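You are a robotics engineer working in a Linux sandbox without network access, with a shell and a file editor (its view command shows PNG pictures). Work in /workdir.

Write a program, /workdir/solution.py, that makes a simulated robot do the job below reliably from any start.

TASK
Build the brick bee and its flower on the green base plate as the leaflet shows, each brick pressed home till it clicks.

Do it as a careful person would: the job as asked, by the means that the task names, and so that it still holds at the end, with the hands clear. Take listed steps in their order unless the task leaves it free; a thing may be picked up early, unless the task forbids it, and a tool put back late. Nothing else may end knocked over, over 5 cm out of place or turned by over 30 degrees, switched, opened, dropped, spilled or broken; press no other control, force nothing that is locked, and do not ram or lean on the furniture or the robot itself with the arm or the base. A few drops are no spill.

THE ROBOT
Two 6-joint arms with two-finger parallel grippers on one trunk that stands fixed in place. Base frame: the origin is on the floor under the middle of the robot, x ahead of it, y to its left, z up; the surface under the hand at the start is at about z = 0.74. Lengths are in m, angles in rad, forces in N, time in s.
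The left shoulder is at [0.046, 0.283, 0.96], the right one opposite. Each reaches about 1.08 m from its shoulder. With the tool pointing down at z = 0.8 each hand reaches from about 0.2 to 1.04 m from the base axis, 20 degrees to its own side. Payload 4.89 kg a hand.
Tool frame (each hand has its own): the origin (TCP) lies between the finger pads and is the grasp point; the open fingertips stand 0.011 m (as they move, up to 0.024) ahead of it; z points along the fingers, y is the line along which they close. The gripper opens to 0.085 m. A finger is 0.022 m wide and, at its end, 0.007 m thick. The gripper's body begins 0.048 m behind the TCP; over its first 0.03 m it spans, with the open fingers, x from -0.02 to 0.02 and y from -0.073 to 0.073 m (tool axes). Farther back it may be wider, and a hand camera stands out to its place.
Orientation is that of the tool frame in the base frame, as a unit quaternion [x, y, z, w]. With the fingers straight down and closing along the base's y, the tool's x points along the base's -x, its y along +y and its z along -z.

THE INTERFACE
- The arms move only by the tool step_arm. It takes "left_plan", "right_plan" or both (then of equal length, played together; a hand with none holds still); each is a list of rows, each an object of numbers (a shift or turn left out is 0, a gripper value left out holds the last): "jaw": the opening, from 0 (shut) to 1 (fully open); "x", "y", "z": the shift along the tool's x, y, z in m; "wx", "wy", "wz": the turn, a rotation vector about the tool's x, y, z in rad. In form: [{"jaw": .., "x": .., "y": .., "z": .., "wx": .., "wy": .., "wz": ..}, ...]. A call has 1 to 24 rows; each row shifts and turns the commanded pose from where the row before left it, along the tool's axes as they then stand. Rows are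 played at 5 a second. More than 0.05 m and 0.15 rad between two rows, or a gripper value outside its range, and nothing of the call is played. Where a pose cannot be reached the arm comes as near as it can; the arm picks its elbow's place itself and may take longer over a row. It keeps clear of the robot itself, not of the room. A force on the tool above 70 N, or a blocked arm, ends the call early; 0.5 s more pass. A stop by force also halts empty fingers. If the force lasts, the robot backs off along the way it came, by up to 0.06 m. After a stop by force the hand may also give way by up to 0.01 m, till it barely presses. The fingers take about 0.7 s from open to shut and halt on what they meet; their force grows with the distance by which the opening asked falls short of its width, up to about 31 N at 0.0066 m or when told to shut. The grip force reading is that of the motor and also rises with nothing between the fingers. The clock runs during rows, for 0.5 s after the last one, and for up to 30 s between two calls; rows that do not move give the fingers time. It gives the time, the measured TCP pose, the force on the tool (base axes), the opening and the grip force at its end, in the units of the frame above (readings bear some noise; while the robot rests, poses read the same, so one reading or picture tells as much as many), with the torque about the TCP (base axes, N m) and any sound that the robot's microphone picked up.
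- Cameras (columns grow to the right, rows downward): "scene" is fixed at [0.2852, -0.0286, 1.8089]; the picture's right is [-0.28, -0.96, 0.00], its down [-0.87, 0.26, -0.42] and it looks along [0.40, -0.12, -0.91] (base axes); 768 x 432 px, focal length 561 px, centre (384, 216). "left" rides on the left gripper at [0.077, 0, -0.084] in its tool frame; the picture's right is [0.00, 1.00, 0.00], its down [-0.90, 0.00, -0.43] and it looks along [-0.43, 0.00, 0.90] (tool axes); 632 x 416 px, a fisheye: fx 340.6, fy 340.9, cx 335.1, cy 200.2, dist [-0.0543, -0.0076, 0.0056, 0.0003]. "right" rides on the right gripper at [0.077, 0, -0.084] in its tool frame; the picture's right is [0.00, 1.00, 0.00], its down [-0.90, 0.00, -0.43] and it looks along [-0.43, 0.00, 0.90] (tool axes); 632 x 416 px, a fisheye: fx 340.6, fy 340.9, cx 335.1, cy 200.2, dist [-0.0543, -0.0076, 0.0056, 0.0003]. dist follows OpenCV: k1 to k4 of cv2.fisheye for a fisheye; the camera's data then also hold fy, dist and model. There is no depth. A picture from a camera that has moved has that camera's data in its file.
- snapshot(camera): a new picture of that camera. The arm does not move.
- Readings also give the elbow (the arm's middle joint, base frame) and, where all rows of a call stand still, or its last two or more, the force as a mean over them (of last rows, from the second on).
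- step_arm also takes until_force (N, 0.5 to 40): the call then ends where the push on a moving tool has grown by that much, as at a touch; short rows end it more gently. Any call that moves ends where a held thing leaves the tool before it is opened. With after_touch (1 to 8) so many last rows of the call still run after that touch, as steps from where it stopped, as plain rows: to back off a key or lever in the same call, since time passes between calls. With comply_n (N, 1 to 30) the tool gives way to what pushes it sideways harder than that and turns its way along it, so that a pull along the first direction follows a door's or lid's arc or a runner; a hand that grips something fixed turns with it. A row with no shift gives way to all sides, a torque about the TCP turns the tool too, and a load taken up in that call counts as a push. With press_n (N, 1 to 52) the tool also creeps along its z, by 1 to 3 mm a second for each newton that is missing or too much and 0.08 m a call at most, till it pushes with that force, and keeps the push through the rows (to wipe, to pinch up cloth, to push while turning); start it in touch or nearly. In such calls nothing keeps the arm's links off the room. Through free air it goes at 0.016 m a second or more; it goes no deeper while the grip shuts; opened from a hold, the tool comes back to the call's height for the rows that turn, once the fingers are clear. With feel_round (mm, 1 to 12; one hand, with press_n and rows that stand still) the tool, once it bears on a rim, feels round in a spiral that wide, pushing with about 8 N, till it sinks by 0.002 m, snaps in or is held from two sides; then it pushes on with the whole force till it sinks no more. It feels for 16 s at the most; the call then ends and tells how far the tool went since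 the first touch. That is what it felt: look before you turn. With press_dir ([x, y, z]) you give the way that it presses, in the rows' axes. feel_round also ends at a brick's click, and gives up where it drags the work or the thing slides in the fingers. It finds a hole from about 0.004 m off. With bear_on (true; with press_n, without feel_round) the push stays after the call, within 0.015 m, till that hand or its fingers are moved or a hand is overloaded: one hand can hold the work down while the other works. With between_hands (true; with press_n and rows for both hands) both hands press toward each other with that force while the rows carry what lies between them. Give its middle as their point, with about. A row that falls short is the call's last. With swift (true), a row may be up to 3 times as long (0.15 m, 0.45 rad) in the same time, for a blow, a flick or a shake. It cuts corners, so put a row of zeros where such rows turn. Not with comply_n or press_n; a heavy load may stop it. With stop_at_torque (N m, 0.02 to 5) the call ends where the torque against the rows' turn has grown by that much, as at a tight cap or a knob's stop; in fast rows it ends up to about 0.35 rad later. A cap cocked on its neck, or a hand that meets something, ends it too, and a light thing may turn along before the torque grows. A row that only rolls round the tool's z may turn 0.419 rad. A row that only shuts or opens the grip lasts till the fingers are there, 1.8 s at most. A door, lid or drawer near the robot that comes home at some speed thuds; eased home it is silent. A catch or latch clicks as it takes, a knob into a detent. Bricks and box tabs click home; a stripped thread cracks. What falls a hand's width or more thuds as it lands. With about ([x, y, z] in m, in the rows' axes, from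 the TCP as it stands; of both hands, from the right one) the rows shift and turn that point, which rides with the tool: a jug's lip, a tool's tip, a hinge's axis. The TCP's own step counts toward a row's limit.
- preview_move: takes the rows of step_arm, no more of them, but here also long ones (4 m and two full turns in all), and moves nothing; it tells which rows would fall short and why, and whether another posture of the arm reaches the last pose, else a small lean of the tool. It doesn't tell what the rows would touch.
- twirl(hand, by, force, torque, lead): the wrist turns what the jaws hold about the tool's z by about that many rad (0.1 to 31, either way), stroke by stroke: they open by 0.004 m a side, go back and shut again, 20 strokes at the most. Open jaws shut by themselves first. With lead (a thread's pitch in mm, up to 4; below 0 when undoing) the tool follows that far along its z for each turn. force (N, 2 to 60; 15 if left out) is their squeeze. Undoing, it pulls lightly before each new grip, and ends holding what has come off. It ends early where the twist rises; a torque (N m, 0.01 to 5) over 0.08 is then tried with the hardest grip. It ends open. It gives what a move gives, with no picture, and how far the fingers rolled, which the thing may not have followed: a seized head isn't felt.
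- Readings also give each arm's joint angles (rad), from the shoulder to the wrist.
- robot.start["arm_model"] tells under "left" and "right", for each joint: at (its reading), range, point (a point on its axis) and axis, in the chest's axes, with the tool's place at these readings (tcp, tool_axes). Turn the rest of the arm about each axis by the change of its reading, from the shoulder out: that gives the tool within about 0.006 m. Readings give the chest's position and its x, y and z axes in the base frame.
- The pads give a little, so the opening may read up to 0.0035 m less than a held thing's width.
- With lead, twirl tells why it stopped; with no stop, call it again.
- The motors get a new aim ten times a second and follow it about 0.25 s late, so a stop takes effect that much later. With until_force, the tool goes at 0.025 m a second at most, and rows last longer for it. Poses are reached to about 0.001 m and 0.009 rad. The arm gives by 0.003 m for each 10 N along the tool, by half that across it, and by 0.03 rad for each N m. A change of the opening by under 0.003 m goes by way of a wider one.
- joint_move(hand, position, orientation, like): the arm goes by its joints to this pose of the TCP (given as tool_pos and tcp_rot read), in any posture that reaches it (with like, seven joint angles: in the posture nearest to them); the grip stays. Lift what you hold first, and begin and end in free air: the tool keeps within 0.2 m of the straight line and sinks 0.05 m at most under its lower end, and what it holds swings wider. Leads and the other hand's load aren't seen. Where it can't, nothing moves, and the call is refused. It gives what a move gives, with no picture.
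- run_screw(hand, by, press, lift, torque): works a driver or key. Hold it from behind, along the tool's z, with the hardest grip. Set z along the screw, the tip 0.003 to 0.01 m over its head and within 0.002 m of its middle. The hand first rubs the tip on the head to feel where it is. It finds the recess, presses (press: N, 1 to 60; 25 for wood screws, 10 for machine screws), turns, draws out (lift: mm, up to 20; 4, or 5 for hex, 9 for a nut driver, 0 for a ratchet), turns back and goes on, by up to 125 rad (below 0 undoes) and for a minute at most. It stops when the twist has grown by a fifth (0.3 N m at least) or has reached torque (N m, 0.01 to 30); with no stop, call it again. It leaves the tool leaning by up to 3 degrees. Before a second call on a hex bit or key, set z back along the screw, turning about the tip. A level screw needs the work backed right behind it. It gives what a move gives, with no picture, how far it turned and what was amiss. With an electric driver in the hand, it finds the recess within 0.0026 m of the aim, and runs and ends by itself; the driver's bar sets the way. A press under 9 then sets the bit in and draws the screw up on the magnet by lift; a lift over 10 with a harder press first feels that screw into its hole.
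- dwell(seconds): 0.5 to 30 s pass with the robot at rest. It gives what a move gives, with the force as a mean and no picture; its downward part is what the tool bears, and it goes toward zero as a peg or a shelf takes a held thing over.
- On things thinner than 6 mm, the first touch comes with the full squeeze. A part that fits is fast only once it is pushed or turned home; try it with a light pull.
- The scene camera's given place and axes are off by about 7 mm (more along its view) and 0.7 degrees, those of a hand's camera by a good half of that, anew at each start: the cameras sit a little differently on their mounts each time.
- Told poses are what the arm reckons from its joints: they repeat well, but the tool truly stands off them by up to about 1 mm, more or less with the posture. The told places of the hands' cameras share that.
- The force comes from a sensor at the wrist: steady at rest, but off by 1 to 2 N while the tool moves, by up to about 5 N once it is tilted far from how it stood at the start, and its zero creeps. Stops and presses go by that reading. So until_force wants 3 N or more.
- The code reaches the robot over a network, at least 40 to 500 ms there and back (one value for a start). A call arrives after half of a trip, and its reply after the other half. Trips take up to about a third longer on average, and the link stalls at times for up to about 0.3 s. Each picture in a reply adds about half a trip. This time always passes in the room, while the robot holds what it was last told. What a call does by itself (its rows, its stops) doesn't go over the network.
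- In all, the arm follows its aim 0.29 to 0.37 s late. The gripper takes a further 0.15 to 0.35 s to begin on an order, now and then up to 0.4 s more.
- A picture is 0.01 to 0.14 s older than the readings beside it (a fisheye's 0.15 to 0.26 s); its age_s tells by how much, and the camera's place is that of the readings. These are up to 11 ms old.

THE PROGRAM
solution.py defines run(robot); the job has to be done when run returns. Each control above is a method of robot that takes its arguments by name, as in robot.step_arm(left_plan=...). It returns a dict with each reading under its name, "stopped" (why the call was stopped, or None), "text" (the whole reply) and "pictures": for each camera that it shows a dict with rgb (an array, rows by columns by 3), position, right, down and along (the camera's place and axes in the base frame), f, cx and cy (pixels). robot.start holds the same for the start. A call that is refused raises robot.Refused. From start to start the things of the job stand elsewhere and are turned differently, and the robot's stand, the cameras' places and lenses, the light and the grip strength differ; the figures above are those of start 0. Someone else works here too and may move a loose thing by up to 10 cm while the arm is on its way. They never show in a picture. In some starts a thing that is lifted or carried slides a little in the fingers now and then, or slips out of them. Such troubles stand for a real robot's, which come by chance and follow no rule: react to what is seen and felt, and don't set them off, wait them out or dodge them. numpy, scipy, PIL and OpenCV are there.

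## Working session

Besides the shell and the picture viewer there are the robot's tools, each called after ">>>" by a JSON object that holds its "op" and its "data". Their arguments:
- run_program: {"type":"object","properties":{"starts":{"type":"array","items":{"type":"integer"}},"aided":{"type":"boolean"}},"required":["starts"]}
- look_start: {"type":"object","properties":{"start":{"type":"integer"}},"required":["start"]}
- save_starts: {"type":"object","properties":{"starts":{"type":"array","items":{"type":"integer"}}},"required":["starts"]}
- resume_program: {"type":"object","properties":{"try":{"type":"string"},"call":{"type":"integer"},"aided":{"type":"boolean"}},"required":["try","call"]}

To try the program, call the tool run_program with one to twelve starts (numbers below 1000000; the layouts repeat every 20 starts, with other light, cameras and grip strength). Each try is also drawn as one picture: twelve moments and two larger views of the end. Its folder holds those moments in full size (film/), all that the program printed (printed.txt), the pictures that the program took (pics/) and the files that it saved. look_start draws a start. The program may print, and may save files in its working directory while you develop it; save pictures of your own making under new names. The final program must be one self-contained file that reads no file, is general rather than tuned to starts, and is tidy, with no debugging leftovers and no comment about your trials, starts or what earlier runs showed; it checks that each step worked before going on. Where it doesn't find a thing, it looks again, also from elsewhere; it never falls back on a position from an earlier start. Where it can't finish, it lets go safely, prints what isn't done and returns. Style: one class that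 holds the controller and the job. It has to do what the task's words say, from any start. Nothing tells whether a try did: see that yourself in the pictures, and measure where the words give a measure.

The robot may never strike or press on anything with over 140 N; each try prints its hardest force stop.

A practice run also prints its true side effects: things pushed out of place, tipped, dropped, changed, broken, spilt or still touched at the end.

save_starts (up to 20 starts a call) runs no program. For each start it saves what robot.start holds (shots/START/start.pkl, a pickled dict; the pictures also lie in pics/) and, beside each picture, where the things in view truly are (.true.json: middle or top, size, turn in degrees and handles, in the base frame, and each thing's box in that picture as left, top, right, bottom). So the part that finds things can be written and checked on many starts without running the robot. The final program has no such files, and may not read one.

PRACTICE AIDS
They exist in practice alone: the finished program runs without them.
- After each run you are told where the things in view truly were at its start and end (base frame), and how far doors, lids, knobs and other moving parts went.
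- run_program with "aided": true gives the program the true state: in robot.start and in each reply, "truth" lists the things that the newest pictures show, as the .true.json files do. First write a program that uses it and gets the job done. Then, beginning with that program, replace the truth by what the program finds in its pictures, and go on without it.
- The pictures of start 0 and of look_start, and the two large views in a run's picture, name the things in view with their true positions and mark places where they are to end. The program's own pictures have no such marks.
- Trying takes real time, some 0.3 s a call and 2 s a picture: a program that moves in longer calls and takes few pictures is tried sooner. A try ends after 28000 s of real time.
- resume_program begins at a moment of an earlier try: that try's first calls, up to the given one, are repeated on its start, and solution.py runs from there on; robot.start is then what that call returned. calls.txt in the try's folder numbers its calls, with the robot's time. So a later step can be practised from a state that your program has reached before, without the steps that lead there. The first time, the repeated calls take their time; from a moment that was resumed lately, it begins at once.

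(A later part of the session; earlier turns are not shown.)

```bash
cd /workdir/dev; sed -n 1,420p job.py
```

```text
# The leaflet, in its order: colour, shape, place in studs from the base plate's middle,
# height of the underside above the base plate's top, and turn in degrees.
# The fingers close along each piece's own y.
BELLY, BACK = BRICK + PLATE, 3 * BRICK + PLATE
LEAFLET = [
    ("black", "2x4 brick", 1, 0, 0, 90),
    ("black", "2x4 brick", -3, 0, 0, 90),
    ("light green", "round brick", 4, -2, 0, 0),
    ("pink", "round brick", 4, -2, BRICK, 0),
    ("black", "2x8 plate", -1, 0, BRICK, 0),
    ("yellow", "2x2 brick", -4, 0, BELLY, 0),
    ("black", "2x2 brick", -2, 0, BELLY, 0),
    ("yellow", "2x2 brick", 0, 0, BELLY, 0),
    ("brown", "2x2 brick", 2, 0, BELLY, 0),
    ("yellow", "sloped brick", -4, 0, BELLY + BRICK, 180),
    ("black", "2x2 brick", -2, 0, BELLY + BRICK, 0),
    ("yellow", "2x2 brick", 0, 0, BELLY + BRICK, 0),
    ("brown", "2x2 brick", 2, 0, BELLY + BRICK, 0),
    ("white", "2x6 plate", -2, 0, BACK, 90),
    ("white", "2x6 plate", 0, 0, BACK, 90),
    ("black", "2x2 plate", -2, 0, BACK + PLATE, 0),
    ("yellow", "2x2 plate", 0, 0, BACK + PLATE, 0),
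    ("brown", "sloped brick", 2, 0, BACK, 0),
    ("black", "1x1 round brick", 1.5, 0.5, BACK + BRICK, 90),
    ("black", "1x1 round brick", 1.5, -0.5, BACK + BRICK, 90),
]
PLAN = [(colour, shape, pose((u * PITCH, v * PITCH, PLATE + height), np.radians(turn) * Z))
        for colour, shape, u, v, height, turn in LEAFLET]
# The pushes in N on a piece, by its length in studs: in the grip, and then with the fingertips.
PUSHES = {1: (15, 24), 2: (23, 36), 4: (30, 46)}
# The radii of the circles in which a piece that does not sink feels round for its studs.
WIGGLES = (0, 0.0016, 0.0024, 0.003)
SIDES = {"left": 1, "right": -1}
WIDE, ROOM, BY_STUDS = 0.085, 0.007, PITCH + 2 * STUD_R
# A hand's frame is its tool frame turned so that z points up and x away from the camera.
FLIP = np.array([-1, 1, -1])
ABOVE = pose(0.026 * Z)
STILL = {"z": 0.0}
# A piece that is felt less than this above its place has sunk onto the studs.
SUNK = 0.0011
# If a lifted piece pulls harder than this, in N, the model hangs on it.
PIECE_WEIGHT = 0.7


def wrap(angle):
    return (angle + np.pi) % (2 * np.pi) - np.pi


def circle(radius, axes=("x", "y")):
    """Rows that lead once round a circle and back to its middle."""
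    way = np.r_[0, radius * np.exp(np.arange(9) * 0.25j * np.pi), 0].round(4) if radius else np.zeros(5)
    return [dict(zip(axes, (step.real, step.imag))) for step in np.diff(way).tolist()]


def upright(frame):
    return tilt_of(frame) < 0.65


def cells(points):
    index = np.round((points[..., :2] - GRID[0, 0]) / CELL).astype(np.int32)
    return index.clip(0, np.subtract(GRID.shape[:2], 1)).astype(np.int32)


def footprint(shape, frame):
    hull = cv2.convexHull(cells(apply(frame, geometry(shape).points))[:, ::-1].copy())
    return cv2.fillConvexPoly(np.zeros(GRID.shape[:2], np.uint8), hull, 1) > 0


def top_of(shape, frame):
    return apply(frame, geometry(shape).points)[:, 2].max()


@lru_cache(None)
def underside(opening):
    """Points under the fingers, the gripper, its camera and the wrist, in the hand's frame."""
    boxes = finger_boxes(opening) + [((-0.04, 0, 0.076), (0.04, 0.06)), ((-0.115, 0, 0.07), (0, 0.025))]
    boxes += [((-0.055, 0, z), (0.055, 0.055)) for z in (0.14, 0.2, 0.26, 0.32)]
    points = np.array([(x, y, low[2]) for low, high in boxes
                       for x in np.linspace(low[0], high[0], 9)
                       for y in np.linspace(low[1], high[1], 6)])
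    return np.vstack([points, points * [1, -1, 1]])


def pushes(shape):
    return PUSHES[min(SHAPES[shape][0], 4)]


def building_grips(shape):
    """The grips from above that set a piece on its studs. Only those with high fingertips can press it home."""
    solid = geometry(shape)
    holds = [(2 * solid.half[1], ROOM, tips) for tips in (0.008, 0.0125)]
    if solid.height == PLATE:
        holds = [(2 * solid.half[1], ROOM, 0.0006), (BY_STUDS, ROOM / 2, PLATE - 0.0003)]
    return [Record(turn=turn, hand=pose((-0.003 * (solid.form == "slope"), 0, tips + tip_reach(width)), yaw * Z),
                   width=width, opening=width + room, tilt=0, drawback=2.5 * rank, builds=True, presses=tips > STUD_H)
            for rank, (width, room, tips) in enumerate(holds) for turn in symmetries(shape) for yaw in (0, np.pi)]


def closing_axes(shape, frame):
    """The nearly level lines, in its own frame, along which the fingers can close on a piece."""
    solid = geometry(shape)
    axes = [Y, Z] if solid.form == "slope" else [X, Y, Z]
    if solid.form == "round":
        level = unit(np.cross(Z, frame[2, :3]) + 1e-4 * X)
        axes = [apply(pose(turn=spin * Z), level) for spin in np.arange(0, 3, np.pi / 6)]
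    return [sign * axis for axis in axes for sign in (1, -1)
            if abs(frame[2, :3] @ axis) < 0.6 and np.ptp(solid.points @ axis) < WIDE - 2 * ROOM]


def righting_grip(shape, frame, axis, lean):
    """A leaning grip on a piece that lies anyhow, with the hand's tilt that best sets it upright."""
    solid, up = geometry(shape), frame[2, :3]
    ahead = unit(np.cross(axis, up))
    hand = np.eye(4)
    hand[:3, :3] = np.column_stack([ahead, axis, np.cross(ahead, axis)])
    hand = hand @ pose(turn=lean * Y)
    across = solid.points @ axis
    width = np.ptp(across)
    middle = solid.middle - 0.004 * (solid.form == "slope") * X
    middle = middle + (across.min() + width / 2 - middle @ axis) * axis
    if lean < 0 and solid.height == PLATE and up[2] < -0.7:
        middle = middle - 0.009 * ahead
    hand[:3, 3] = middle + (tip_reach(width) - 0.007) * hand[:3, 2]
    tips = np.array([(x, y, -tip_reach(width)) for x in (-0.011, 0.011) for y in (-width / 2, width / 2)])

    def over(points, way):
        return (apply(hand, points) @ way).min() - (solid.points @ way).min()

    def upward(tilt):
        return hand[:3, :3] @ (-np.sin(tilt), 0, np.cos(tilt))

    hand[:3, 3] += max(0, 0.002 - over(tips, up)) * upward(lean)
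    wanted = hand[0 if abs(axis[2]) > 0.5 else 2, :3]
    needed = wrap(np.arctan2(-wanted[0], wanted[2]) - lean - 0.7) + 0.7
    body = underside(0)[underside(0)[:, 2] > 0.03]
    tilts = np.linspace(lean, min(lean + needed, 1.4) if needed > -0.7 else lean, 40)
    tilt = next((t for t in tilts[::-1] if over(body, upward(t)) > 0.002), lean)
    hand[:3, 3] += max(0, 0.002 - over(tips, upward(tilt))) * upward(tilt)
    return Record(turn=np.eye(4), hand=hand, width=width, opening=width + ROOM, tilt=tilt,
                  drawback=10 * abs(lean + needed - tilt) + 20 * abs(axis[2]) + abs(lean) + 1, builds=False)


class BeeBuilder:
    def __init__(self, robot):
        self.robot = robot
        self.reading = robot.start
        self.arms = {side: self.measure_arm(side) for side in SIDES}
        self.mounts = {camera: np.eye(4) for camera in (*SIDES, "scene")}
        self.level = TABLE
        self.base = self.table = None
        self.spots = []
        self.built = [("base plate", np.eye(4))]
        self.held = None
        self.clicks_due = 0
        self.tare = 0.0

    # Arms

    def measure_arm(self, side):
        """The shoulder's place and the link lengths."""
        model = self.robot.start["arm_model"][side]
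        point, axis = np.array(model["point"]), np.array(model["axis"])
        links = [np.linalg.norm(np.cross(point[b] - point[a], axis[1])) for a, b in ((1, 3), (3, 4))]
        return Record(shoulder=point[0] + self.robot.start["chest position"], length=sum(links),
                      aside=(point[5] - point[0]) @ axis[1],
                      wrist=abs((point[6] - point[5]) @ axis[5]),
                      tool=abs((model["tcp"] - point[5]) @ axis[6]))

    def posture(self, side, frame):
        """The arm's heading with its hand at a pose, and the reach it has to spare."""
        arm = self.arms[side]
        wrist = apply(frame, arm.tool * Z) - arm.shoulder
        heading = np.arctan2(wrist[1], wrist[0]) - np.arcsin(arm.aside / np.hypot(*wrist[:2]))
        across = np.array([-np.sin(heading), np.cos(heading), 0])
        end = wrist - arm.aside * across - arm.wrist * unit(np.cross(across, frame[:3, 2]))
        return heading, arm.length - np.linalg.norm(end)

    def roll(self, side, frame):
        """The angle of the last joint with the hand at a pose."""
        return wrap(yaw_of(frame) - self.posture(side, frame)[0])

    def reaches(self, side, frame, spare=0.006):
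        return self.posture(side, frame)[1] > spare and abs(self.roll(side, frame)) < 2.85

    def within_reach(self, side, frame):
        """The pose, drawn toward the shoulder as far as it has to be."""
        for _ in range(3):
            heading, spare = self.posture(side, frame)
            back = min(0, spare - 0.005)
            frame = pose((back * np.cos(heading), back * np.sin(heading), 0)) @ frame
        return frame

    def hand(self, side):
        frame = pose(self.reading[side + "_tool_pos"])
        frame[:3, :3] = Rotation.from_quat(self.reading[side + "_tcp_rot"]).as_matrix() * FLIP
        return frame

    def opening(self, side):
        return self.reading[side + "_opening"]

    def listen(self, reply):
        """Count the pieces that a reply heard click home or pop loose."""
        heard = str(reply.get("heard"))
        self.clicks_due = max(0, self.clicks_due + heard.count("pop") - heard.count("click"))
        return reply

    def play(self, side, rows, **options):
        """Play rows; tells whether they ran to their end."""
        for first in range(0, len(rows), 24):
            plan = {side + "_plan": rows[first:first + 24]}
            self.reading = self.listen(self.robot.step_arm(**plan, **options))
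            if self.reading["stopped"] or "out of reach" in self.reading["text"]:
                return False
        return True

    def path(self, side, start, goal, stride=0.045):
        """Poses on a straight line, turning the way round that the last joint allows."""
        yaws = [self.posture(side, at)[0] + self.roll(side, at) for at in (start, goal)]
        a, b = [np.r_[at[:3, 3], turn_of(at @ pose(turn=-yaw * Z)), yaw]
                for at, yaw in zip((start, goal), yaws)]
        way = b - a
        turn = np.linalg.norm(way[3:6] + way[6] * Z) + 0.3 * np.linalg.norm(way[3:6])
        count = int(max(np.linalg.norm(way[:3]) / stride, turn / 0.14)) + 1
        return [pose(p[:3], p[3:6]) @ pose(turn=p[6] * Z) for p in np.linspace(a, b, count + 1)[1:]]

    def move(self, side, *goals, stride=0.045, opening=None, rest=2, **options):
        """Go along straight lines through the goals, and come to rest."""
        here, rows = self.hand(side), []
        for goal in goals:
            rows += [STILL] * bool(rows)
            for frame in self.path(side, here, self.within_reach(side, goal), stride):
                frame = self.within_reach(side, frame)
                step, here = inverse(here) @ frame, frame
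                values = np.r_[step[:3, 3] * FLIP, turn_of(step) * FLIP].round(4).tolist()
                rows.append(dict(zip(("x", "y", "z", "wx", "wy", "wz"), values)))
        if opening is not None:
            rows[0]["jaw"] = opening / WIDE
        return self.play(side, rows + [STILL] * rest, **options)

    def shift(self, side, by, **options):
        return self.move(side, pose(by) @ self.hand(side), **options)

    def trim(self, side, goal, point=np.zeros(3)):
        """Bring a point of the hand as near to its goal as the arm's millimetre steps allow."""
        for _ in range(3):
            here = self.hand(side)
            miss = apply(goal, point) - apply(here, point)
            turn = turn_of(goal @ inverse(here))
            turn[np.abs(turn) < 0.007] = 0
            if np.abs(miss).max() < 0.00058 and not turn.any():
                return
            aim = pose(turn=turn) @ here
            aim[:3, 3] = here[:3, 3]
            aim[:3, 3] += (apply(goal, point) - apply(aim, point)).round(3)
            self.move(side, aim)

    def jaws(self, side, opening):
        self.play(side, [{"jaw": float(np.clip(opening / WIDE, 0, 1))}])

    def grip(self, side, width):
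        """Shut the fingers; tells whether they hold something of that width."""
        self.jaws(side, 0)
        if self.opening(side) > width + 0.001:
            self.play(side, [STILL] * 4)
        return abs(self.opening(side) - width) < 0.0023

    def weigh(self, side):
        """The upward force on a resting hand."""
        self.play(side, [STILL] * 10)
        return self.reading.get(side + "_mean force", self.reading[side + "_contact_force"])[2]

    def touch(self, side, depth):
        """Go down until something is touched; tells whether it was."""
        self.tare = np.clip(self.reading[side + "_contact_force"][2], -2, 2)
        self.shift(side, -depth * Z, stride=0.002, rest=0, until_force=3)
        return bool(self.reading["stopped"])

    def press(self, side, force, rows=(STILL,) * 4, aside=0):
        """Push down with a force through the rows. The arm's give thrusts outward, so aim a little inward."""
        here = self.hand(side)
        heading = self.posture(side, here)[0]
        down = unit(aside - Z - 0.14 * np.array([np.cos(heading), np.sin(heading), 0]))
        self.play(side, [STILL] * 4 + list(rows), press_n=float(np.clip(self.tare + force, 1, 52)),
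                  press_dir=(down @ here[:3, :3] * FLIP).round(4).tolist())

    def model(self):
        """The base plate and the pieces on it, with their poses."""
        return [(shape, self.base @ at) for shape, at in self.built]

    def on_model(self, spot):
        return (np.abs(apply(inverse(self.base), np.r_[spot.xy, 0])[:2]) < geometry("base plate").half + 0.01).all()

    def overlaps(self, shape, frame):
        """Whether the core of a piece at a pose would lie within the model."""
        core = apply(frame, (geometry(shape).body[:, :3] + geometry(shape).middle) / 2)
        solids = [(geometry(other).planes, apply(inverse(at), core)) for other, at in self.model()]
        return any((points @ planes[:, :3].T < planes[:, 3]).all(1).any() for planes, points in solids)

    def hidden(self, points, eye):
        """Which points the model hides from the eye."""
        return np.any([behind_shape(shape, apply(inverse(at), points), apply(inverse(at), eye), 0.001)
                       for shape, at in self.model()], axis=0)

    def in_the_way(self, frame, opening):
        """Whether the model keeps a hand from coming down to a pose."""
        return self.hidden(apply(frame, underside(opening)), apply(frame, 10 * Z)).any()

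    def heights(self, margin, spots=None):
        """A map of how high things stand on the table, each widened by a margin."""
        depth = np.cumsum(self.table.clutter, axis=0) * CELL
        tops = TABLE + self.table.clutter * np.minimum(0.03 + 1.9 * depth, 0.28)
        tops[self.table.mat] = self.level - 0.001
        things = [(spot.patch, spot.top) for spot in (self.spots if spots is None else spots)]
        for patch, top in things + [(footprint(*piece), top_of(*piece)) for piece in self.model()]:
            tops[patch] = tops[patch].clip(top)
        return cv2.dilate(tops, disc(2 * margin))

    def clearances(self, tops, frame, opening):
        """How high the points under a hand and what it holds are above the things on the table."""
        points = underside(round(opening, 3))
        if self.held:
            points = np.vstack([points, apply(self.held.pose, geometry(self.held.shape).points)])
        points = apply(frame, points)
        return points[:, 2] - tops[tuple(cells(points).T)]

    def travel(self, side, goal, opening=None):
        """Go to a pose, over whatever stands in the way; tells whether the hand got there."""
        start, tops = self.hand(side), self.heights(0.012)
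        widths = np.linspace(self.opening(side), opening or 0, 3 if opening else 1)
        goal = self.within_reach(side, goal)
        for floor in np.arange(min(start[2, 3], goal[2, 3]), TABLE + 0.2, 0.01).tolist() + [TABLE + 0.2]:
            ends = [self.within_reach(side, pose(max(0, floor - at[2, 3]) * Z) @ at) for at in (start, goal)]
            way = product(self.path(side, *ends, 0.01), widths)
            if all(self.clearances(tops, at, width).min() > 0.007 for at, width in way):
                break
        over = [end for end, at in zip(ends, (start, goal)) if end[2, 3] > at[2, 3] + 1e-4]
        return self.move(side, *over, goal, opening=opening)

    def use(self, side):
        """Clear the table of the other hand."""
        self.park("left" if side == "right" else "right")

    def park(self, side):
        here, goal = self.hand(side), pose((0.42, 0.6 * SIDES[side], TABLE + 0.28))
        if distance(here, goal) > 0.03:
            self.move(side, pose(max(0, TABLE + 0.19 - here[2, 3]) * Z) @ here, goal, rest=0)

    # Looking

    def look(self, camera):
        picture = self.listen(self.robot.snapshot(camera=camera))["pictures"][camera]
        gripper = (self.hand(camera), self.opening(camera)) if camera in SIDES else ()
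        view = mount_view(make_view(picture, *gripper), self.mounts[camera])
        view.camera = camera
        return view

    def look_at(self, side, point, yaw, nearest, lean=(0, 0, 0)):
        """Take a picture of a point from about that far, with the hand clear of everything."""
        frame = pose(point, yaw * Z) @ pose(turn=lean)
        tops = self.heights(0.015)
        for away in np.arange(nearest, nearest + 0.12, 0.01):
            goal = self.within_reach(side, frame @ pose((0.077 - 0.43 * away, 0, 0.9 * away - 0.084)))
            if self.clearances(tops, goal, WIDE).min() > 0.01:
                break
        self.travel(side, goal, WIDE)
        return self.look(side)

    def side_for(self, point):
        """Choose the hand that is to look at a point, and make room for it."""
        sides = [side for side in SIDES if self.reaches(side, pose(point + 0.07 * Z), 0.02)]
        side = min(sides or SIDES, key=lambda s: distance(self.hand(s), pose(point))
                   if sides else -self.posture(s, pose(point))[1])
        self.use(side)
        return side

    def survey(self):
        """Pictures of the whole table, from both hands and the fixed camera."""
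        views = []
        for side, sign in SIDES.items():
            self.use(side)
            self.shift(side, max(0, TABLE + 0.2 - self.hand(side)[2, 3]) * Z, rest=0)
            for x, y in ((0.46, 0.42), (0.46, 0.14), (0.64, 0.14), (0.82, 0.14), (0.82, 0.42), (0.64, 0.42)):
                self.move(side, pose((x, sign * y, TABLE + 0.28)), opening=WIDE)
                views.append(self.look(side))
            self.park(side)
        return views + [self.look("scene")]

    def read_survey(self, views, model=(), agree=0.5):
        """Note the loose things in a survey; gives the spot that is most like the base plate."""
        for view in views:
            mount_view(view, self.mounts[view.camera])
            for shape, at in model[1:]:
                view.clear *= 1 - cv2.dilate(silhouette(view, apply(at, geometry(shape).points)), np.ones((5, 5)))
        shares = colour_shares(views, TABLE + 0.015)
        self.table = map_table(shares)
        self.spots = find_spots(shares, self.table.area, agree)
        inner = cv2.erode(self.table.area.astype(np.uint8), disc(0.056 * min(agree, 0.5)))
        for spot in self.spots:
            near = any(self.reaches(side, pose((*spot.xy, TABLE + 0.03)), -0.02) for side in SIDES)
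            if not (near and inner[tuple(cells(spot.xy))]):
                spot.colour = None
        return find_plate(shares, self.table.area)

    def feel_level(self, side, heading):
        """Measure how high the mat is, by touching a stud of the base plate."""
        stud = apply(self.base, np.array([PITCH / 2, PITCH / 2, PLATE + STUD_H]))
        over = pose(stud + (tip_reach(0) + 0.02) * Z, heading * Z)
        if self.reaches(side, over) and self.travel(side, over, 0.004) and self.touch(side, 0.04):
            self.level = self.hand(side)[2, 3] - tip_reach(0) - PLATE - STUD_H + 0.0004

    def calibrate(self, side):
        """Find how a hand's camera sits, from views of the base plate; tells whether they agree."""
        self.use(side)
        heading = self.posture(side, self.base)[0]
        views, fits = [], []
        for yaw, lean in ((0, (0, 0, 0)), (-1.2, (0, 0, 0)), (-0.3, (0.35, 0.1, 0)),
                          (0.3, (-0.35, 0.1, 0)), (1.2, (0, 0, 0))):
            view = self.look_at(side, self.base[:3, 3], heading / 2 + yaw, 0.19, lean)
            fit = find_model(view, self.built, self.base, *((0.008, 0.015) if views else (0.026, 0.09)))
            self.note("cal", fit.quality)
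```

```bash
cd /workdir/dev; sed -n 421,690p job.py
```

```text
            if fit.quality > 0.4:
                views.append(view)
                fits.append(inverse(view.pose) @ fit.pose)
                self.base = pose(fit.pose[:3, 3], yaw_of(fit.pose) * Z)
                if self.level == TABLE:
                    self.feel_level(side, heading)
        if len(views) < 4:
            return False

        def misses(x):
            mount, base = pose(x[:3], x[3:6]), self.base @ pose(x[6:9], x[9] * Z)
            errors = [inverse(base) @ view.told @ mount @ fit for view, fit in zip(views, fits)]
            felt = (base[2, 3] - self.level) * (self.level != TABLE)
            return np.r_[np.ravel([np.r_[e[:3, 3], 0.1 * turn_of(e)] for e in errors]), felt] * 1e3

        best = least_squares(misses, np.zeros(10), loss="soft_l1", f_scale=0.4)
        self.note("mount", side, best.x[:6] * 1e3, "residual", best.fun.std(), np.abs(best.fun).max(), best.fun[-1], "level", self.level, self.base)
        if np.abs(best.fun).max() > 2.5:
            return False
        self.mounts[side] = pose(best.x[:3], best.x[3:6])
        self.base = self.base @ pose(best.x[6:9], best.x[9] * Z)
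        return True

    def prepare(self):
        """Find the base plate and the loose pieces, and calibrate the hands' cameras."""
        for _ in range(4):
            views, self.level = self.survey(), TABLE
            plate = self.read_survey(views)
            if plate is None:
                continue
            self.base = pose((*plate.xy, TABLE + 0.006), plate.yaw * Z)
            if all(map(self.calibrate, sorted(SIDES, key=lambda side: -self.posture(side, self.base)[1]))):
                self.read_survey(views)
                self.level = self.base[2, 3]
                self.base = max((self.base @ turn for turn in symmetries("base plate")), key=self.spare_reach)
                return
            self.note("WARN calibration repeated")
        raise RuntimeError("the base plate is not to be found")

    def find_base(self, roughs):
        """Look for the model near these poses; tells whether it is there."""
        point = np.r_[roughs[0][:2, 3], max(top_of(*piece) for piece in self.model())]
        view = self.look_at(self.side_for(point), point, 0, 0.17)
        fit = max((find_model(view, self.built, rough, 0, 0.12) for rough in roughs), key=lambda f: f.merit)
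        self.note("base q", fit.quality, inverse(self.base) @ fit.pose)
        if fit.quality > 0.4:
            self.base = pose((*fit.pose[:2, 3], self.level), yaw_of(fit.pose) * Z)
        return fit.quality > 0.4

    def resurvey(self, agree=0.5):
        """Look the table over again, keeping what is known of the pieces that have not moved."""
        before, views = self.spots, self.survey()
        if not self.find_base([self.base]):
            plate = self.read_survey(views)
            if plate is None or not self.find_base([pose((*plate.xy, self.level), plate.yaw * Z) @ turn
                                                    for turn in symmetries("base plate")]):
                print("The model is not where it was looked for.")
        self.read_survey(views, self.model(), agree)
        hidden = self.heights(0.004, []) > self.level + BRICK
        for spot in before:
            if not spot.shape and spot.colour and spot.pose is not None and hidden[tuple(cells(spot.xy))]:
                self.spots.append(spot)
            elif spot.shape and any(s.colour == spot.colour and np.linalg.norm(s.xy - spot.xy) < 0.01
                                    for s in self.spots):
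                self.locate(spot, spot.pose)

    def examine(self, spot, wanted):
        """Look at a spot from two sides, and note what lies there and how."""
        under = self.heights(0.004, [])[tuple(cells(spot.xy))]
        levels = (under, under - PLATE - STUD_H) if under > self.level else (self.level, TABLE)
        point, model = np.array([*spot.xy, levels[0] + 0.01]), self.model()
        side = self.side_for(point)

        def hindrance(yaw):
            eyes = [apply(pose(point, (yaw + half) * Z), np.array([-0.08, 0, 0.17])) for half in (-0.55, 0.55)]
            points = np.column_stack([GRID[spot.patch], np.full(spot.patch.sum(), point[2])])
            hidden = np.mean([self.hidden(points, eye) for eye in eyes])
            return hidden + 0.05 * abs(yaw) + (abs(self.roll(side, pose(point, yaw * Z))) > 2.25)

        facing = min(np.linspace(-2, 2, 9), key=hindrance)
        yaws = sorted((facing - 0.55, facing + 0.55), key=lambda yaw: abs(yaw - yaw_of(self.hand(side))))
        views = [self.look_at(side, point, yaw, 0.16) for yaw in yaws]
        kinds = {step[:2] for step in self.missing()}
        shapes = {shape for _, shape in kinds}
        least = min(misfit(spot, shape) for shape in shapes)
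        likely = [shape for shape in sorted(shapes) if misfit(spot, shape) < least + 0.6 or shape == wanted]
        best = Record(merit=0, quality=0)
        for shape, toppled in [(shape, False) for shape in likely] + [(wanted, True)]:
            if toppled and best.quality > 0.55:
                break
            for fit in recognise(views, spot, shape, levels, toppled, model):
                if fit.merit > best.merit and not fit.mere_line and not self.overlaps(shape, fit.pose):
                    best = fit
        if best.merit:
            fit = count_studs(views, [(best.shape, np.eye(4))], best, others=model)
            kind = colour_of(views, best.shape, fit.pose), best.shape
            self.note("examine", spot.colour, spot.size * 1e3, "->", *kind, fit.quality, fit.merit, fit.pose, "tilt %.0f" % np.degrees(tilt_of(fit.pose)))
            sure = fit.quality > (0.36 if upright(fit.pose) else 0.48)
            if sure and kind in kinds and not self.overlaps(best.shape, fit.pose):
                spot.colour, spot.shape = kind
                self.locate(spot, fit.pose)
                return
        self.note("WARN junk")
        if spot.size[0] > 2 * geometry(wanted).half[0] + 0.016:
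            half = (GRID - spot.xy) @ (np.cos(spot.yaw), np.sin(spot.yaw)) > 0
            self.spots += [make_spot(spot.colour, spot.patch & part, spot.share / 2) for part in (half, ~half)]
        self.spots = [other for other in self.spots if other is not spot] + [make_spot(None, spot.patch)]

    def locate(self, spot, frame):
        """Note a known piece's pose, and take it out of the spots that it was a part of."""
        patch = footprint(spot.shape, frame)
        near = cv2.dilate(patch.astype(np.uint8), disc(0.016)) > 0
        parts = [s for s in self.spots if s.pose is None and (s is spot or (s.patch & near).any())]
        rest = [make_spot(s.colour, part, s.share / 2) for s in parts for part in patches(s.patch & ~near, 0.009)]
        gone = {id(s) for s in parts + [spot]}
        self.spots = [s for s in self.spots if id(s) not in gone and not patch[tuple(cells(s.xy))]] + rest + [spot]
        spot.pose, spot.patch, spot.top = frame, patch, top_of(spot.shape, frame)
        spot.xy, spot.yaw = apply(frame, geometry(spot.shape).middle)[:2], np.arctan2(frame[1, 0], frame[0, 0])

    def find(self, colour, shape, failures):
        """A loose piece of that colour and shape, with its pose. One that lies on the model comes first."""
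        def rank(spot):
            doubt = 0 if spot.shape else 1 + misfit(spot, shape) - spot.share + (spot.colour != colour)
            doubt += sum(np.linalg.norm(at[:2, 3] - spot.xy) < 0.03 for at in failures)
            return doubt - 3 * self.on_model(spot)

        for agree, colours in ((None, [colour]), (0.5, [colour]), (0.75, [colour]), (0.3, COLOURS)):
            if agree:
                self.note("WARN not found", agree)
                self.resurvey(agree)
            for _ in range(30):
                spots = [s for s in self.spots if (s.colour, s.shape) == (colour, shape) or
                         not s.shape and s.colour in colours and misfit(s, shape) < (1.5 if agree else 1)]
                if not spots:
                    break
                spot = min(spots, key=rank)
                if spot.shape:
                    return spot
                self.examine(spot, shape)
        raise RuntimeError(f"no {colour} {shape} is to be found")

    # Picking

    def choose_grasp(self, spot, target, failures):
        """The hand and grip that best take a piece and, if any can, also set it at its target."""
        grips = building_grips(spot.shape) * int(upright(spot.pose))
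        grips += [righting_grip(spot.shape, spot.pose, axis, lean)
                  for axis in closing_axes(spot.shape, spot.pose) for lean in (-0.7, -0.55, -0.36, 0, 0.4, 0.8)]
        others = [other for other in self.spots if other is not spot]
        tight, loose = self.heights(0.002, others), self.heights(0.008, others)
        options = []
        for side, grip in product(SIDES, grips):
            take, put = spot.pose @ grip.turn @ grip.hand, target @ grip.hand
            if not self.reaches(side, take):
                continue
            direct = grip.builds and self.reaches(side, pose(0.01 * Z) @ put, 0.008)
            if direct and not grip.presses:
                direct = not self.in_the_way(pose(0.008 * Z) @ put, grip.width)
            hits = [int((self.clearances(tops, at, grip.opening) < 0).sum())
                    for tops, at in ((tight, take), (loose, take), (tight, take @ ABOVE))]
            if hits[2] > 20:
                continue
            cost = 3 * min(hits[0], 1) + 0.2 * hits[0] + 0.03 * hits[1] + hits[2] + 3 * abs(take[2, 1])
            cost += grip.drawback + 0.2 * yaw_of(take) ** 2 + distance(self.hand(side), take)
            cost += 0.3 * yaw_of(put) ** 2 if direct else 10
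            cost += 7 * sum(distance(take, at) < 0.008 and abs(take[:3, 1] @ at[:3, 1]) > 0.95 for at in failures)
            options.append(Record(**vars(grip), cost=cost, side=side, direct=direct, take=take, hits=hits))
        return min(options, key=lambda option: option.cost, default=None)

    def pick(self, spot, grasp):
        """Take a piece up; tells whether it is in the hand."""
        side, frame = grasp.side, spot.pose @ grasp.turn
        self.use(side)
        self.travel(side, grasp.take @ ABOVE, grasp.opening)
        view, stand = self.look(side), pose(frame[:3, 3], yaw_of(frame) * Z)
        pieces = [(spot.shape, inverse(stand) @ frame)]
        options = dict(slack=(0.002, 0.002, 0.0003, 0.01, 0.01, 0.05), others=self.model())
        fit = count_studs([view], pieces, search(view, pieces, [stand], 0.005, **options), **options)
        self.note("pick", side, grasp.direct, grasp.hits, "tilt", grasp.tilt, grasp.drawback, "q", fit.quality, "moved", inverse(stand) @ fit.pose)
        if fit.quality < 0.25 or distance(fit.pose, stand) > 0.006:
            return False
        frame = fit.pose @ pieces[0][1]
        take, empty = frame @ grasp.hand, self.weigh(side) if self.on_model(spot) else None
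        down = self.move(side, take @ pose(0.02 * Z), take @ pose(0.002 * Z), stride=0.005, until_force=6)
        if down:
            self.trim(side, take)
        if not (down and self.grip(side, grasp.width)):
            self.note("WARN not gripped", down, self.opening(side), grasp.width, inverse(self.hand(side)) @ frame)
            self.jaws(side, max(self.opening(side), grasp.width) + 0.004)
            self.move(side, take @ ABOVE, stride=0.015)
            return False
        self.spots = [other for other in self.spots if other is not spot]
        held = inverse(self.hand(side)) @ frame
        held[1, 3] = inverse(grasp.hand)[1, 3]
        self.held = Record(side=side, spot=spot, shape=spot.shape, width=self.opening(side), pose=held,
                           opening=grasp.opening, tilt=grasp.tilt)
        if empty is not None:
            self.shift(side, 0.008 * Z, stride=0.003)
            self.note("load", empty - self.weigh(side))
            if empty - self.weigh(side) > PIECE_WEIGHT:
                self.note("WARN sticks")
                self.lay_down(0.01)
                return False
        self.move(side, pose(0.009 * Z) @ take @ ABOVE, stride=0.02)
        return self.holding() and self.sight_held(self.look(side))

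    def holding(self):
        """Whether the piece is still between the fingers."""
        held = self.held
        if held and self.opening(held.side) < held.width - 0.004:
            self.note("SLIPPED", self.hand(held.side))
            self.held = None
            self.locate(held.spot, self.hand(held.side) @ held.pose)
        return self.held is not None

    def sight_held(self, view):
        """Measure how the piece sits in the fingers; tells whether it was seen."""
        held, pieces = self.held, [(self.held.shape, np.eye(4))]
        frame = view.hand @ held.pose
        fit = search(view, pieces, [frame], 0.002, prior=frame, slack=(0.001, 0.001, 0.0003, 0.004, 0.004, 0.03))
        slid = refine([view], pieces, fit.pose, (0.002, 0.002, 0.002, 0.05, 0.05, 0.05))
        if slid.quality < 0.5:
            frames = [view.hand @ pose(drop * Z) @ held.pose @ pose(turn=pitch * Y)
                      for drop in np.arange(-0.008, 0.007, 0.002) for pitch in np.arange(-0.21, 0.22, 0.07)]
            wide = search(view, pieces, frames, 0.008, keep=5, slack=(0.002, 0.002, 0.002, 0.01, 0.05, 0.05))
            slid = wide if wide.merit > slid.merit + 8 else slid
        self.note("held q", fit.quality, inverse(frame) @ fit.pose, "free", slid.quality, inverse(frame) @ slid.pose, "SLID" * bool(slid.merit > fit.merit + 12))
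        if slid.merit > fit.merit + 12:
            fit = slid
        if fit.quality > 0.25:
            held.pose = inverse(view.hand) @ fit.pose
        return fit.quality > 0.12

    def release(self, back=0.026):
        held, self.held = self.held, None
        self.jaws(held.side, max(held.opening, self.opening(held.side) + 0.003))
        self.move(held.side, self.hand(held.side) @ pose(back * Z), stride=0.015)

    def free_place(self):
        """The hand's pose that lays the held piece on an open part of the mat which both hands reach."""
        held, side = self.held, self.held.side
        free = self.table.mat & (self.heights(0.002) < self.level)
        room = cv2.distanceTransform(free.astype(np.uint8), cv2.DIST_L2, 5)[::7, ::7].ravel() * CELL
        places, tops = GRID[::7, ::7].reshape(-1, 2), self.heights(0.012)
        cost = 0.03 * np.linalg.norm(places - self.hand(side)[:2, 3], axis=1) - room.clip(0, 0.08)
        tilted = pose(turn=held.tilt * Y)
        least_roll = 0.8 * ((tilted @ held.pose)[0, 2] > 0.7)
        for index in cost.argsort():
            place = pose((*places[index], self.level))
            if room[index] < 0.02 or not all(self.reaches(other, place, 0.03) for other in SIDES):
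                continue
            for yaw in sorted(np.linspace(-2, 2, 21), key=abs):
                hand = pose(turn=yaw * Z) @ tilted
                points = apply(hand @ held.pose, geometry(held.shape).points)
                hand[:3, 3] = place[:3, 3] - (*points[:, :2].mean(0), points[:, 2].min())
                if least_roll <= abs(self.roll(side, hand)) < 1.1 and all(
                        self.reaches(side, at, 0.02) and self.clearances(tops, at, held.width + 0.02).min() > 0
                        for at in (hand, hand @ pose(0.06 * Z))):
                    return hand
        raise RuntimeError("there is no room to put a piece down")

    def lay_down(self, depth, back=0.026):
        """Lower the held piece until it rests on something, and leave it there."""
        if self.holding():
            self.touch(self.held.side, depth)
            self.locate(self.held.spot, self.hand(self.held.side) @ self.held.pose)
            self.release(back)

    def set_aside(self):
        """Put the held piece down on the mat."""
```

```bash
cd /workdir/dev; sed -n 691,930p job.py
```

```text
        self.note("set down", self.held.tilt, self.free_place())
        self.travel(self.held.side, pose(0.02 * Z) @ self.free_place())
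        self.held.opening = self.held.width + 0.02
        self.lay_down(0.028, 0.06)

    # Building

    def sight_model(self, view):
        """Measure where the model stands; tells whether it was seen about where it was."""
        options = dict(slack=(0.005, 0.005, 0.001, 0.0005, 0.0005, 0.1),
                       others=[(self.held.shape, view.hand @ self.held.pose)] if self.held else [])
        fit = search(view, self.built, [self.base], 0.005, **options)
        if fit.quality < 0.6:
            frames = [self.base @ pose(turn=yaw * Z) for yaw in np.arange(-0.1, 0.11, 0.02)]
            fit = max(fit, search(view, self.built, frames, 0.01, **options), key=lambda f: f.merit)
        fit = count_studs([view], self.built, fit, **options)
        self.note("model q", fit.quality, inverse(self.base) @ fit.pose)
        if fit.quality > 0.4:
            self.base = pose(fit.pose[:3, 3], yaw_of(fit.pose) * Z)
        return fit.quality > 0.4

    def sight_both(self):
        """Measure the held piece and the model in one picture; tells whether both were seen."""
        if not self.holding():
            return False
        view = self.look(self.held.side)
        return self.sight_held(view) and self.sight_model(view)

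    def off_place(self, at):
        """The way from the held piece's place in the model to where it is."""
        return (inverse(self.base @ at) @ self.hand(self.held.side) @ self.held.pose)[:3, 3]

    def seat(self, at):
        """Push the held piece onto its studs, feeling round for them if need be; tells whether it sank."""
        side = self.held.side
        mark = max(SUNK, min(self.off_place(at)[2], STUD_H) - 0.0027)
        for radius in WIGGLES:
            if radius:
                self.press(side, 5, circle(radius))
            self.press(side, pushes(self.held.shape)[0])
            sunk = self.off_place(at)[2] < (mark if self.clicks_due else STUD_H)
            if sunk:
                break
        self.press(side, 2)
        return sunk

    def place(self, at, presses):
        """Set the held piece on its studs and press it home; tells whether it is."""
        side, held = self.held.side, self.held
        beside = [other for shape, other in self.built if top_of(shape, other) > at[2, 3] + PLATE]
        nearest = min((at[:3, 3] - other[:3, 3] for other in beside), key=np.linalg.norm, default=0 * Z)
        aside = 0.002 * unit(nearest * (X + Y))

        def goal(height, shift=0):
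            return self.base @ pose(shift + (STUD_H + height) * Z) @ at @ inverse(held.pose)

        self.travel(side, goal(0.025, aside))
        if not self.sight_both():
            return False
        self.move(side, goal(0.021, aside), goal(0.003, aside), stride=0.005, until_force=6)
        if not self.holding() or self.off_place(at)[2] > 2 * STUD_H or not self.sight_both():
            return False
        for again in (True, True, False):
            self.trim(side, goal(0.002), held.pose[:3, 3])
            self.note("OFF", inverse(self.base @ at) @ self.hand(side) @ held.pose)
            self.touch(side, 0.01)
            if not presses or self.seat(at) or not again:
                break
            self.note("WARN not sunk")
            self.move(side, goal(0.003))
            if not self.sight_both() and not self.held:
                return False
        self.note("HOME", inverse(self.base @ at) @ self.hand(side) @ held.pose)
        if not self.clicks_due:
            self.draw_near(side)
        self.release()
        if not self.clicks_due or self.is_home(self.thumb(side, held.shape, at)):
            return True
        self.locate(held.spot, self.base @ at)
        return False

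    def is_home(self, gap):
        """Whether a piece that was felt so high over its place is home."""
        return -STUD_H < gap < SUNK or not self.clicks_due

    def thumb_pose(self, shape, at, yaw):
        """The hand's pose with its shut fingertips on the studs of a piece that is home."""
        return pose(apply(self.base @ at, (geometry(shape).height + STUD_H + tip_reach(0)) * Z), yaw * Z)

    def thumb(self, side, shape, at):
        """Feel a piece with the shut fingertips, press it if need be, and give its height over its place."""
        home = self.thumb_pose(shape, at, yaw_of(self.hand(side)))
        aside = 0.12 * (geometry(shape).form == "slope") * (self.base @ at)[:3, 0]
        self.jaws(side, 0)
        self.move(side, pose(0.011 * Z) @ home, stride=0.01)
        touched = self.touch(side, 0.018)
        gap = self.hand(side)[2, 3] - home[2, 3]
        self.note("FELT", gap * 1e3, self.clicks_due)
        for radius in WIGGLES:
            if not touched or gap > 2 * STUD_H or gap < SUNK and not self.clicks_due:
                break
            if gap > SUNK and radius:
                self.press(side, 6, circle(radius))
            force = pushes(shape)[int(gap < SUNK or radius > 0.002)]
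            self.press(side, force, circle(10 * radius, ("wx", "wy")), aside)
            gap = self.hand(side)[2, 3] - home[2, 3]
            self.note("THUMB", gap * 1e3, self.clicks_due, "WARN" * bool(self.clicks_due or gap > SUNK))
            self.press(side, 2, aside=aside)
        self.shift(side, 0.015 * Z, stride=0.01)
        return gap

    def thumb_over(self, shape, at):
        """Bring a hand over a piece's place if it lies open from above, and give that hand."""
        homes = [self.thumb_pose(shape, at, yaw_of(self.base @ at) + turn) for turn in (0, np.pi)]
        ways = [(10 * distance(self.hand(side), home) + abs(self.roll(side, home)), side, home)
                for side, home in product(SIDES, homes)
                if self.reaches(side, home) and not self.in_the_way(pose(0.003 * Z) @ home, 0)]
        if not ways:
            return None
        _, side, home = min(ways, key=lambda way: way[0])
        self.use(side)
        self.travel(side, pose(0.014 * Z) @ home, 0.004)
        return side

    def secure(self, every):
        """Thumb the pieces that lie open from above: every one, or till no click is missing."""
        if not self.find_base([self.base]):
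            self.resurvey()
        for shape, at in self.built[:0:-1]:
            side = (every or self.clicks_due) and self.thumb_over(shape, at)
            self.note("secure", shape, side, "WARN" * bool(side and not every))
            if side and self.thumb(side, shape, at) < -STUD_H:
                self.built = [piece for piece in self.built if piece[1] is not at]
                self.clicks_due = max(0, self.clicks_due - 1)

    def lies_in_place(self, spot, at):
        """Whether a piece lies so near to its place that it may have caught on the studs."""
        offs = [inverse(self.base @ at) @ spot.pose @ turn for turn in symmetries(spot.shape)]
        return any(np.abs(off[:3, 3]).max() < 0.0075 and np.abs(turn_of(off)).max() < 0.3 for off in offs)

    def spare_reach(self, base):
        """The reach that is left at the farthest piece, with the base plate at a pose."""
        return min(max(self.posture(side, pose(0.04 * Z) @ base @ at)[1] for side in SIDES) for _, _, at in PLAN)

    def draw_near(self, side):
        """Slide the model a little, by the piece in the hand, if the hands would not reach all of it."""
        if self.spare_reach(self.base) > 0.011:
            return
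        crowded = self.heights(0.012) > self.heights(0.012, [])

        def cost(way):
            base = pose(way) @ self.base
            crowding = crowded[footprint("base plate", base)].mean()
            return 10 * max(0, 0.018 - self.spare_reach(base)) + 0.3 * crowding + np.linalg.norm(way)

        way = min((length * np.array([np.cos(angle), np.sin(angle), 0]) for length in (0.01, 0.02, 0.03)
                   for angle in np.radians(np.arange(90, 271, 15))), key=cost)
        self.note("DRAW", way * 1e3)
        self.shift(side, way, stride=0.004)
        self.base = pose(way) @ self.base

    def missing(self):
        """The steps of the leaflet that are still to be done."""
        return [step for step in PLAN if not any(at is step[2] for _, at in self.built)]

    def add(self, colour, shape, at):
        """Bring a piece to its place, first laying it where and how it can be taken if need be."""
        failures, thumbed = [], False
        self.clicks_due += 1
        for _ in range(16):
            spot = self.find(colour, shape, failures)
            thumbed = not thumbed and self.lies_in_place(spot, at)
            if thumbed:
                self.note("WARN lies in place")
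                side = self.thumb_over(shape, at)
                if side and self.is_home(self.thumb(side, shape, at)):
                    self.spots = [other for other in self.spots if other is not spot]
                    return
                spot.shape = None
                continue
            grasp = self.choose_grasp(spot, self.base @ at, failures)
            if grasp is None:
                self.note("WARN no grasp")
                spot.colour = spot.shape = None
                continue
            stood = upright(spot.pose)
            picked = self.pick(spot, grasp)
            if picked and grasp.direct and self.place(at, grasp.presses):
                return
            relaid = self.holding() and not grasp.direct
            if self.held:
                self.set_aside()
            if not picked:
                failures.append(grasp.take)
            if not (relaid and stood):
                self.note("TROUBLE")
                spot.shape = None
                self.save()
                self.resurvey()
                if picked and grasp.direct:
                    self.spots.append(make_spot(colour, footprint(shape, self.base @ at)))
        raise RuntimeError(f"the {colour} {shape} does not go on")

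    def build(self):
        """Add the pieces in the leaflet's order, and feel at the end that all of them are home."""
        for _ in range(len(PLAN) + 4):
            self.note("=====", len(self.built), *self.missing()[0][:2])
            self.save()
            due, (colour, shape, at) = self.clicks_due, self.missing()[0]
            self.add(colour, shape, at)
            self.built.append((shape, at))
            if self.clicks_due > due or not self.missing():
                self.secure(every=not self.missing())
            if not self.missing():
                return

    def stand_back(self):
        """Put down whatever is held, and take both hands away."""
        if self.held:
            self.lay_down(self.hand(self.held.side)[2, 3] - TABLE)
        for side in SIDES:
            self.park(side)

    def run(self):
        for stage in ((self.prepare, self.build), (self.stand_back,)):
            try:
                for step in stage:
                    step()
            except (RuntimeError, ValueError, cv2.error, self.robot.Refused) as trouble:
                print("Stopped:", trouble)
                self.note(__import__("traceback").format_exc())
        for colour, shape, _ in self.missing():
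            print(f"Not done: a {colour} {shape} is not on the model.")
        if not self.missing():
            print("Not done: a piece has not clicked home." if self.clicks_due else "The bee and its flower are built.")


def run(robot):
    BeeBuilder(robot).run()
```

View /workdir/start0/pics/000_scene.png

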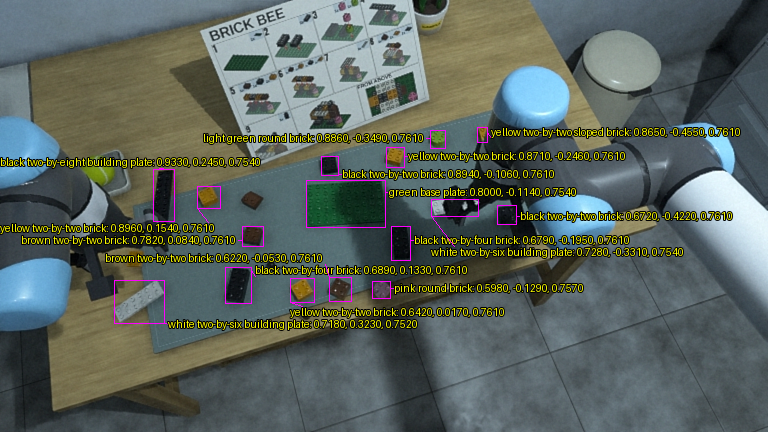

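```bash
cd /workdir; ls; ls shots | head -30; ls shots/0 shots/0/pics; ls dev/*.png | head -50; ls runs | tail -12; df -h . | tail -1
```

```text
dev
pics
runs
shots
solution.py
start0
tmp
0
1
10
11
12
13
14
15
16
17
18
19
2
20
21
24
3
33
34
4
44
5
54
6
64
7
8
9
shots/0:
pics
start.pkl

shots/0/pics:
000_left.json
000_left.png
000_left.true.json
000_right.json
000_right.png
000_right.true.json
000_scene.json
000_scene.png
000_scene.true.json
023_start111
023_start112
023_start113
024_start111
025_start114
025_start115
025_start116
025_start117
025_start118
025_start119
025_start121
025_start127
/dev/vda        252G   17G   65G  21% /ls: cannot access 'dev/*.png': No such file or directory
```

```bash
cd /workdir; ls tmp | head -80
```

```text
a.png
b.png
leaf0.png
leaf_0.png
leaf_1.png
leaf_2.png
leafpos.py
m0left.npy
m0right.npy
m11left.npy
m11right.npy
m13left.npy
m13right.npy
m14left.npy
m14right.npy
m15left.npy
m15right.npy
m18left.npy
m18right.npy
m1left.npy
m1right.npy
m3left.npy
m3right.npy
m7left.npy
m7right.npy
m9.npy
m9left.npy
m9right.npy
rect.py
sheet0.png
sheet1.png
sheet2.png
sheet3.png
truths.py
```

```bash
cd /workdir; cat tmp/leafpos.py | head -50; python3 -c "
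from PIL import Image
for n in ['leaf0','leaf_0','leaf_1','leaf_2','sheet0','sheet1']:
    print(n, Image.open('tmp/%s.png'%n).size)"
```

```text
import pickle, numpy as np
d=pickle.load(open('shots/9/start.pkl','rb'))
p=d['pictures']['scene']
def ray(u,v): 
    r=p['along']+p['right']*(u-p['cx'])/p['f']+p['down']*(v-p['cy'])/p['f']; return r
def hit(u,v,z): r=ray(u,v); return p['position']+r*(z-p['position'][2])/r[2]
print(hit(1106-768,530-432,.74),hit(1267-768,553-432,.74))
d=pickle.load(open('shots/7/start.pkl','rb'))
p=d['pictures']['scene']
a,b=hit(1003-768,225,.74),hit(1111-768,117,.74)
print(a,b,np.linalg.norm(a-b))
e=(b-a)/np.linalg.norm(b-a)
for (u,v),o in (((912-768,149),a),((1053-768,21),b)):
    r=ray(u,v); t=(o-p['position'])@e/(r@e); q=p['position']+t*r; print(q,q-o,np.linalg.norm(q-o))
for i in range(20):
    d=pickle.load(open(f'shots/{i}/start.pkl','rb'))
    p=d['pictures']['scene']; l=d['pictures']['left']; r=d['pictures']['right']
    print(i,p['position'],p['along'],p['f'],'|',l['f'],l['fy'],l['cx'],l['cy'],l['dist'],np.round(l['position']-d['left_tool_pos'],4),l['along'],r['f'],np.round(r['position']-d['right_tool_pos'],4))
leaf0 (1500, 1020)
leaf_0 (1560, 1280)
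leaf_1 (1560, 1280)
leaf_2 (1560, 1280)
sheet0 (1536, 1296)
sheet1 (1536, 1296)
```

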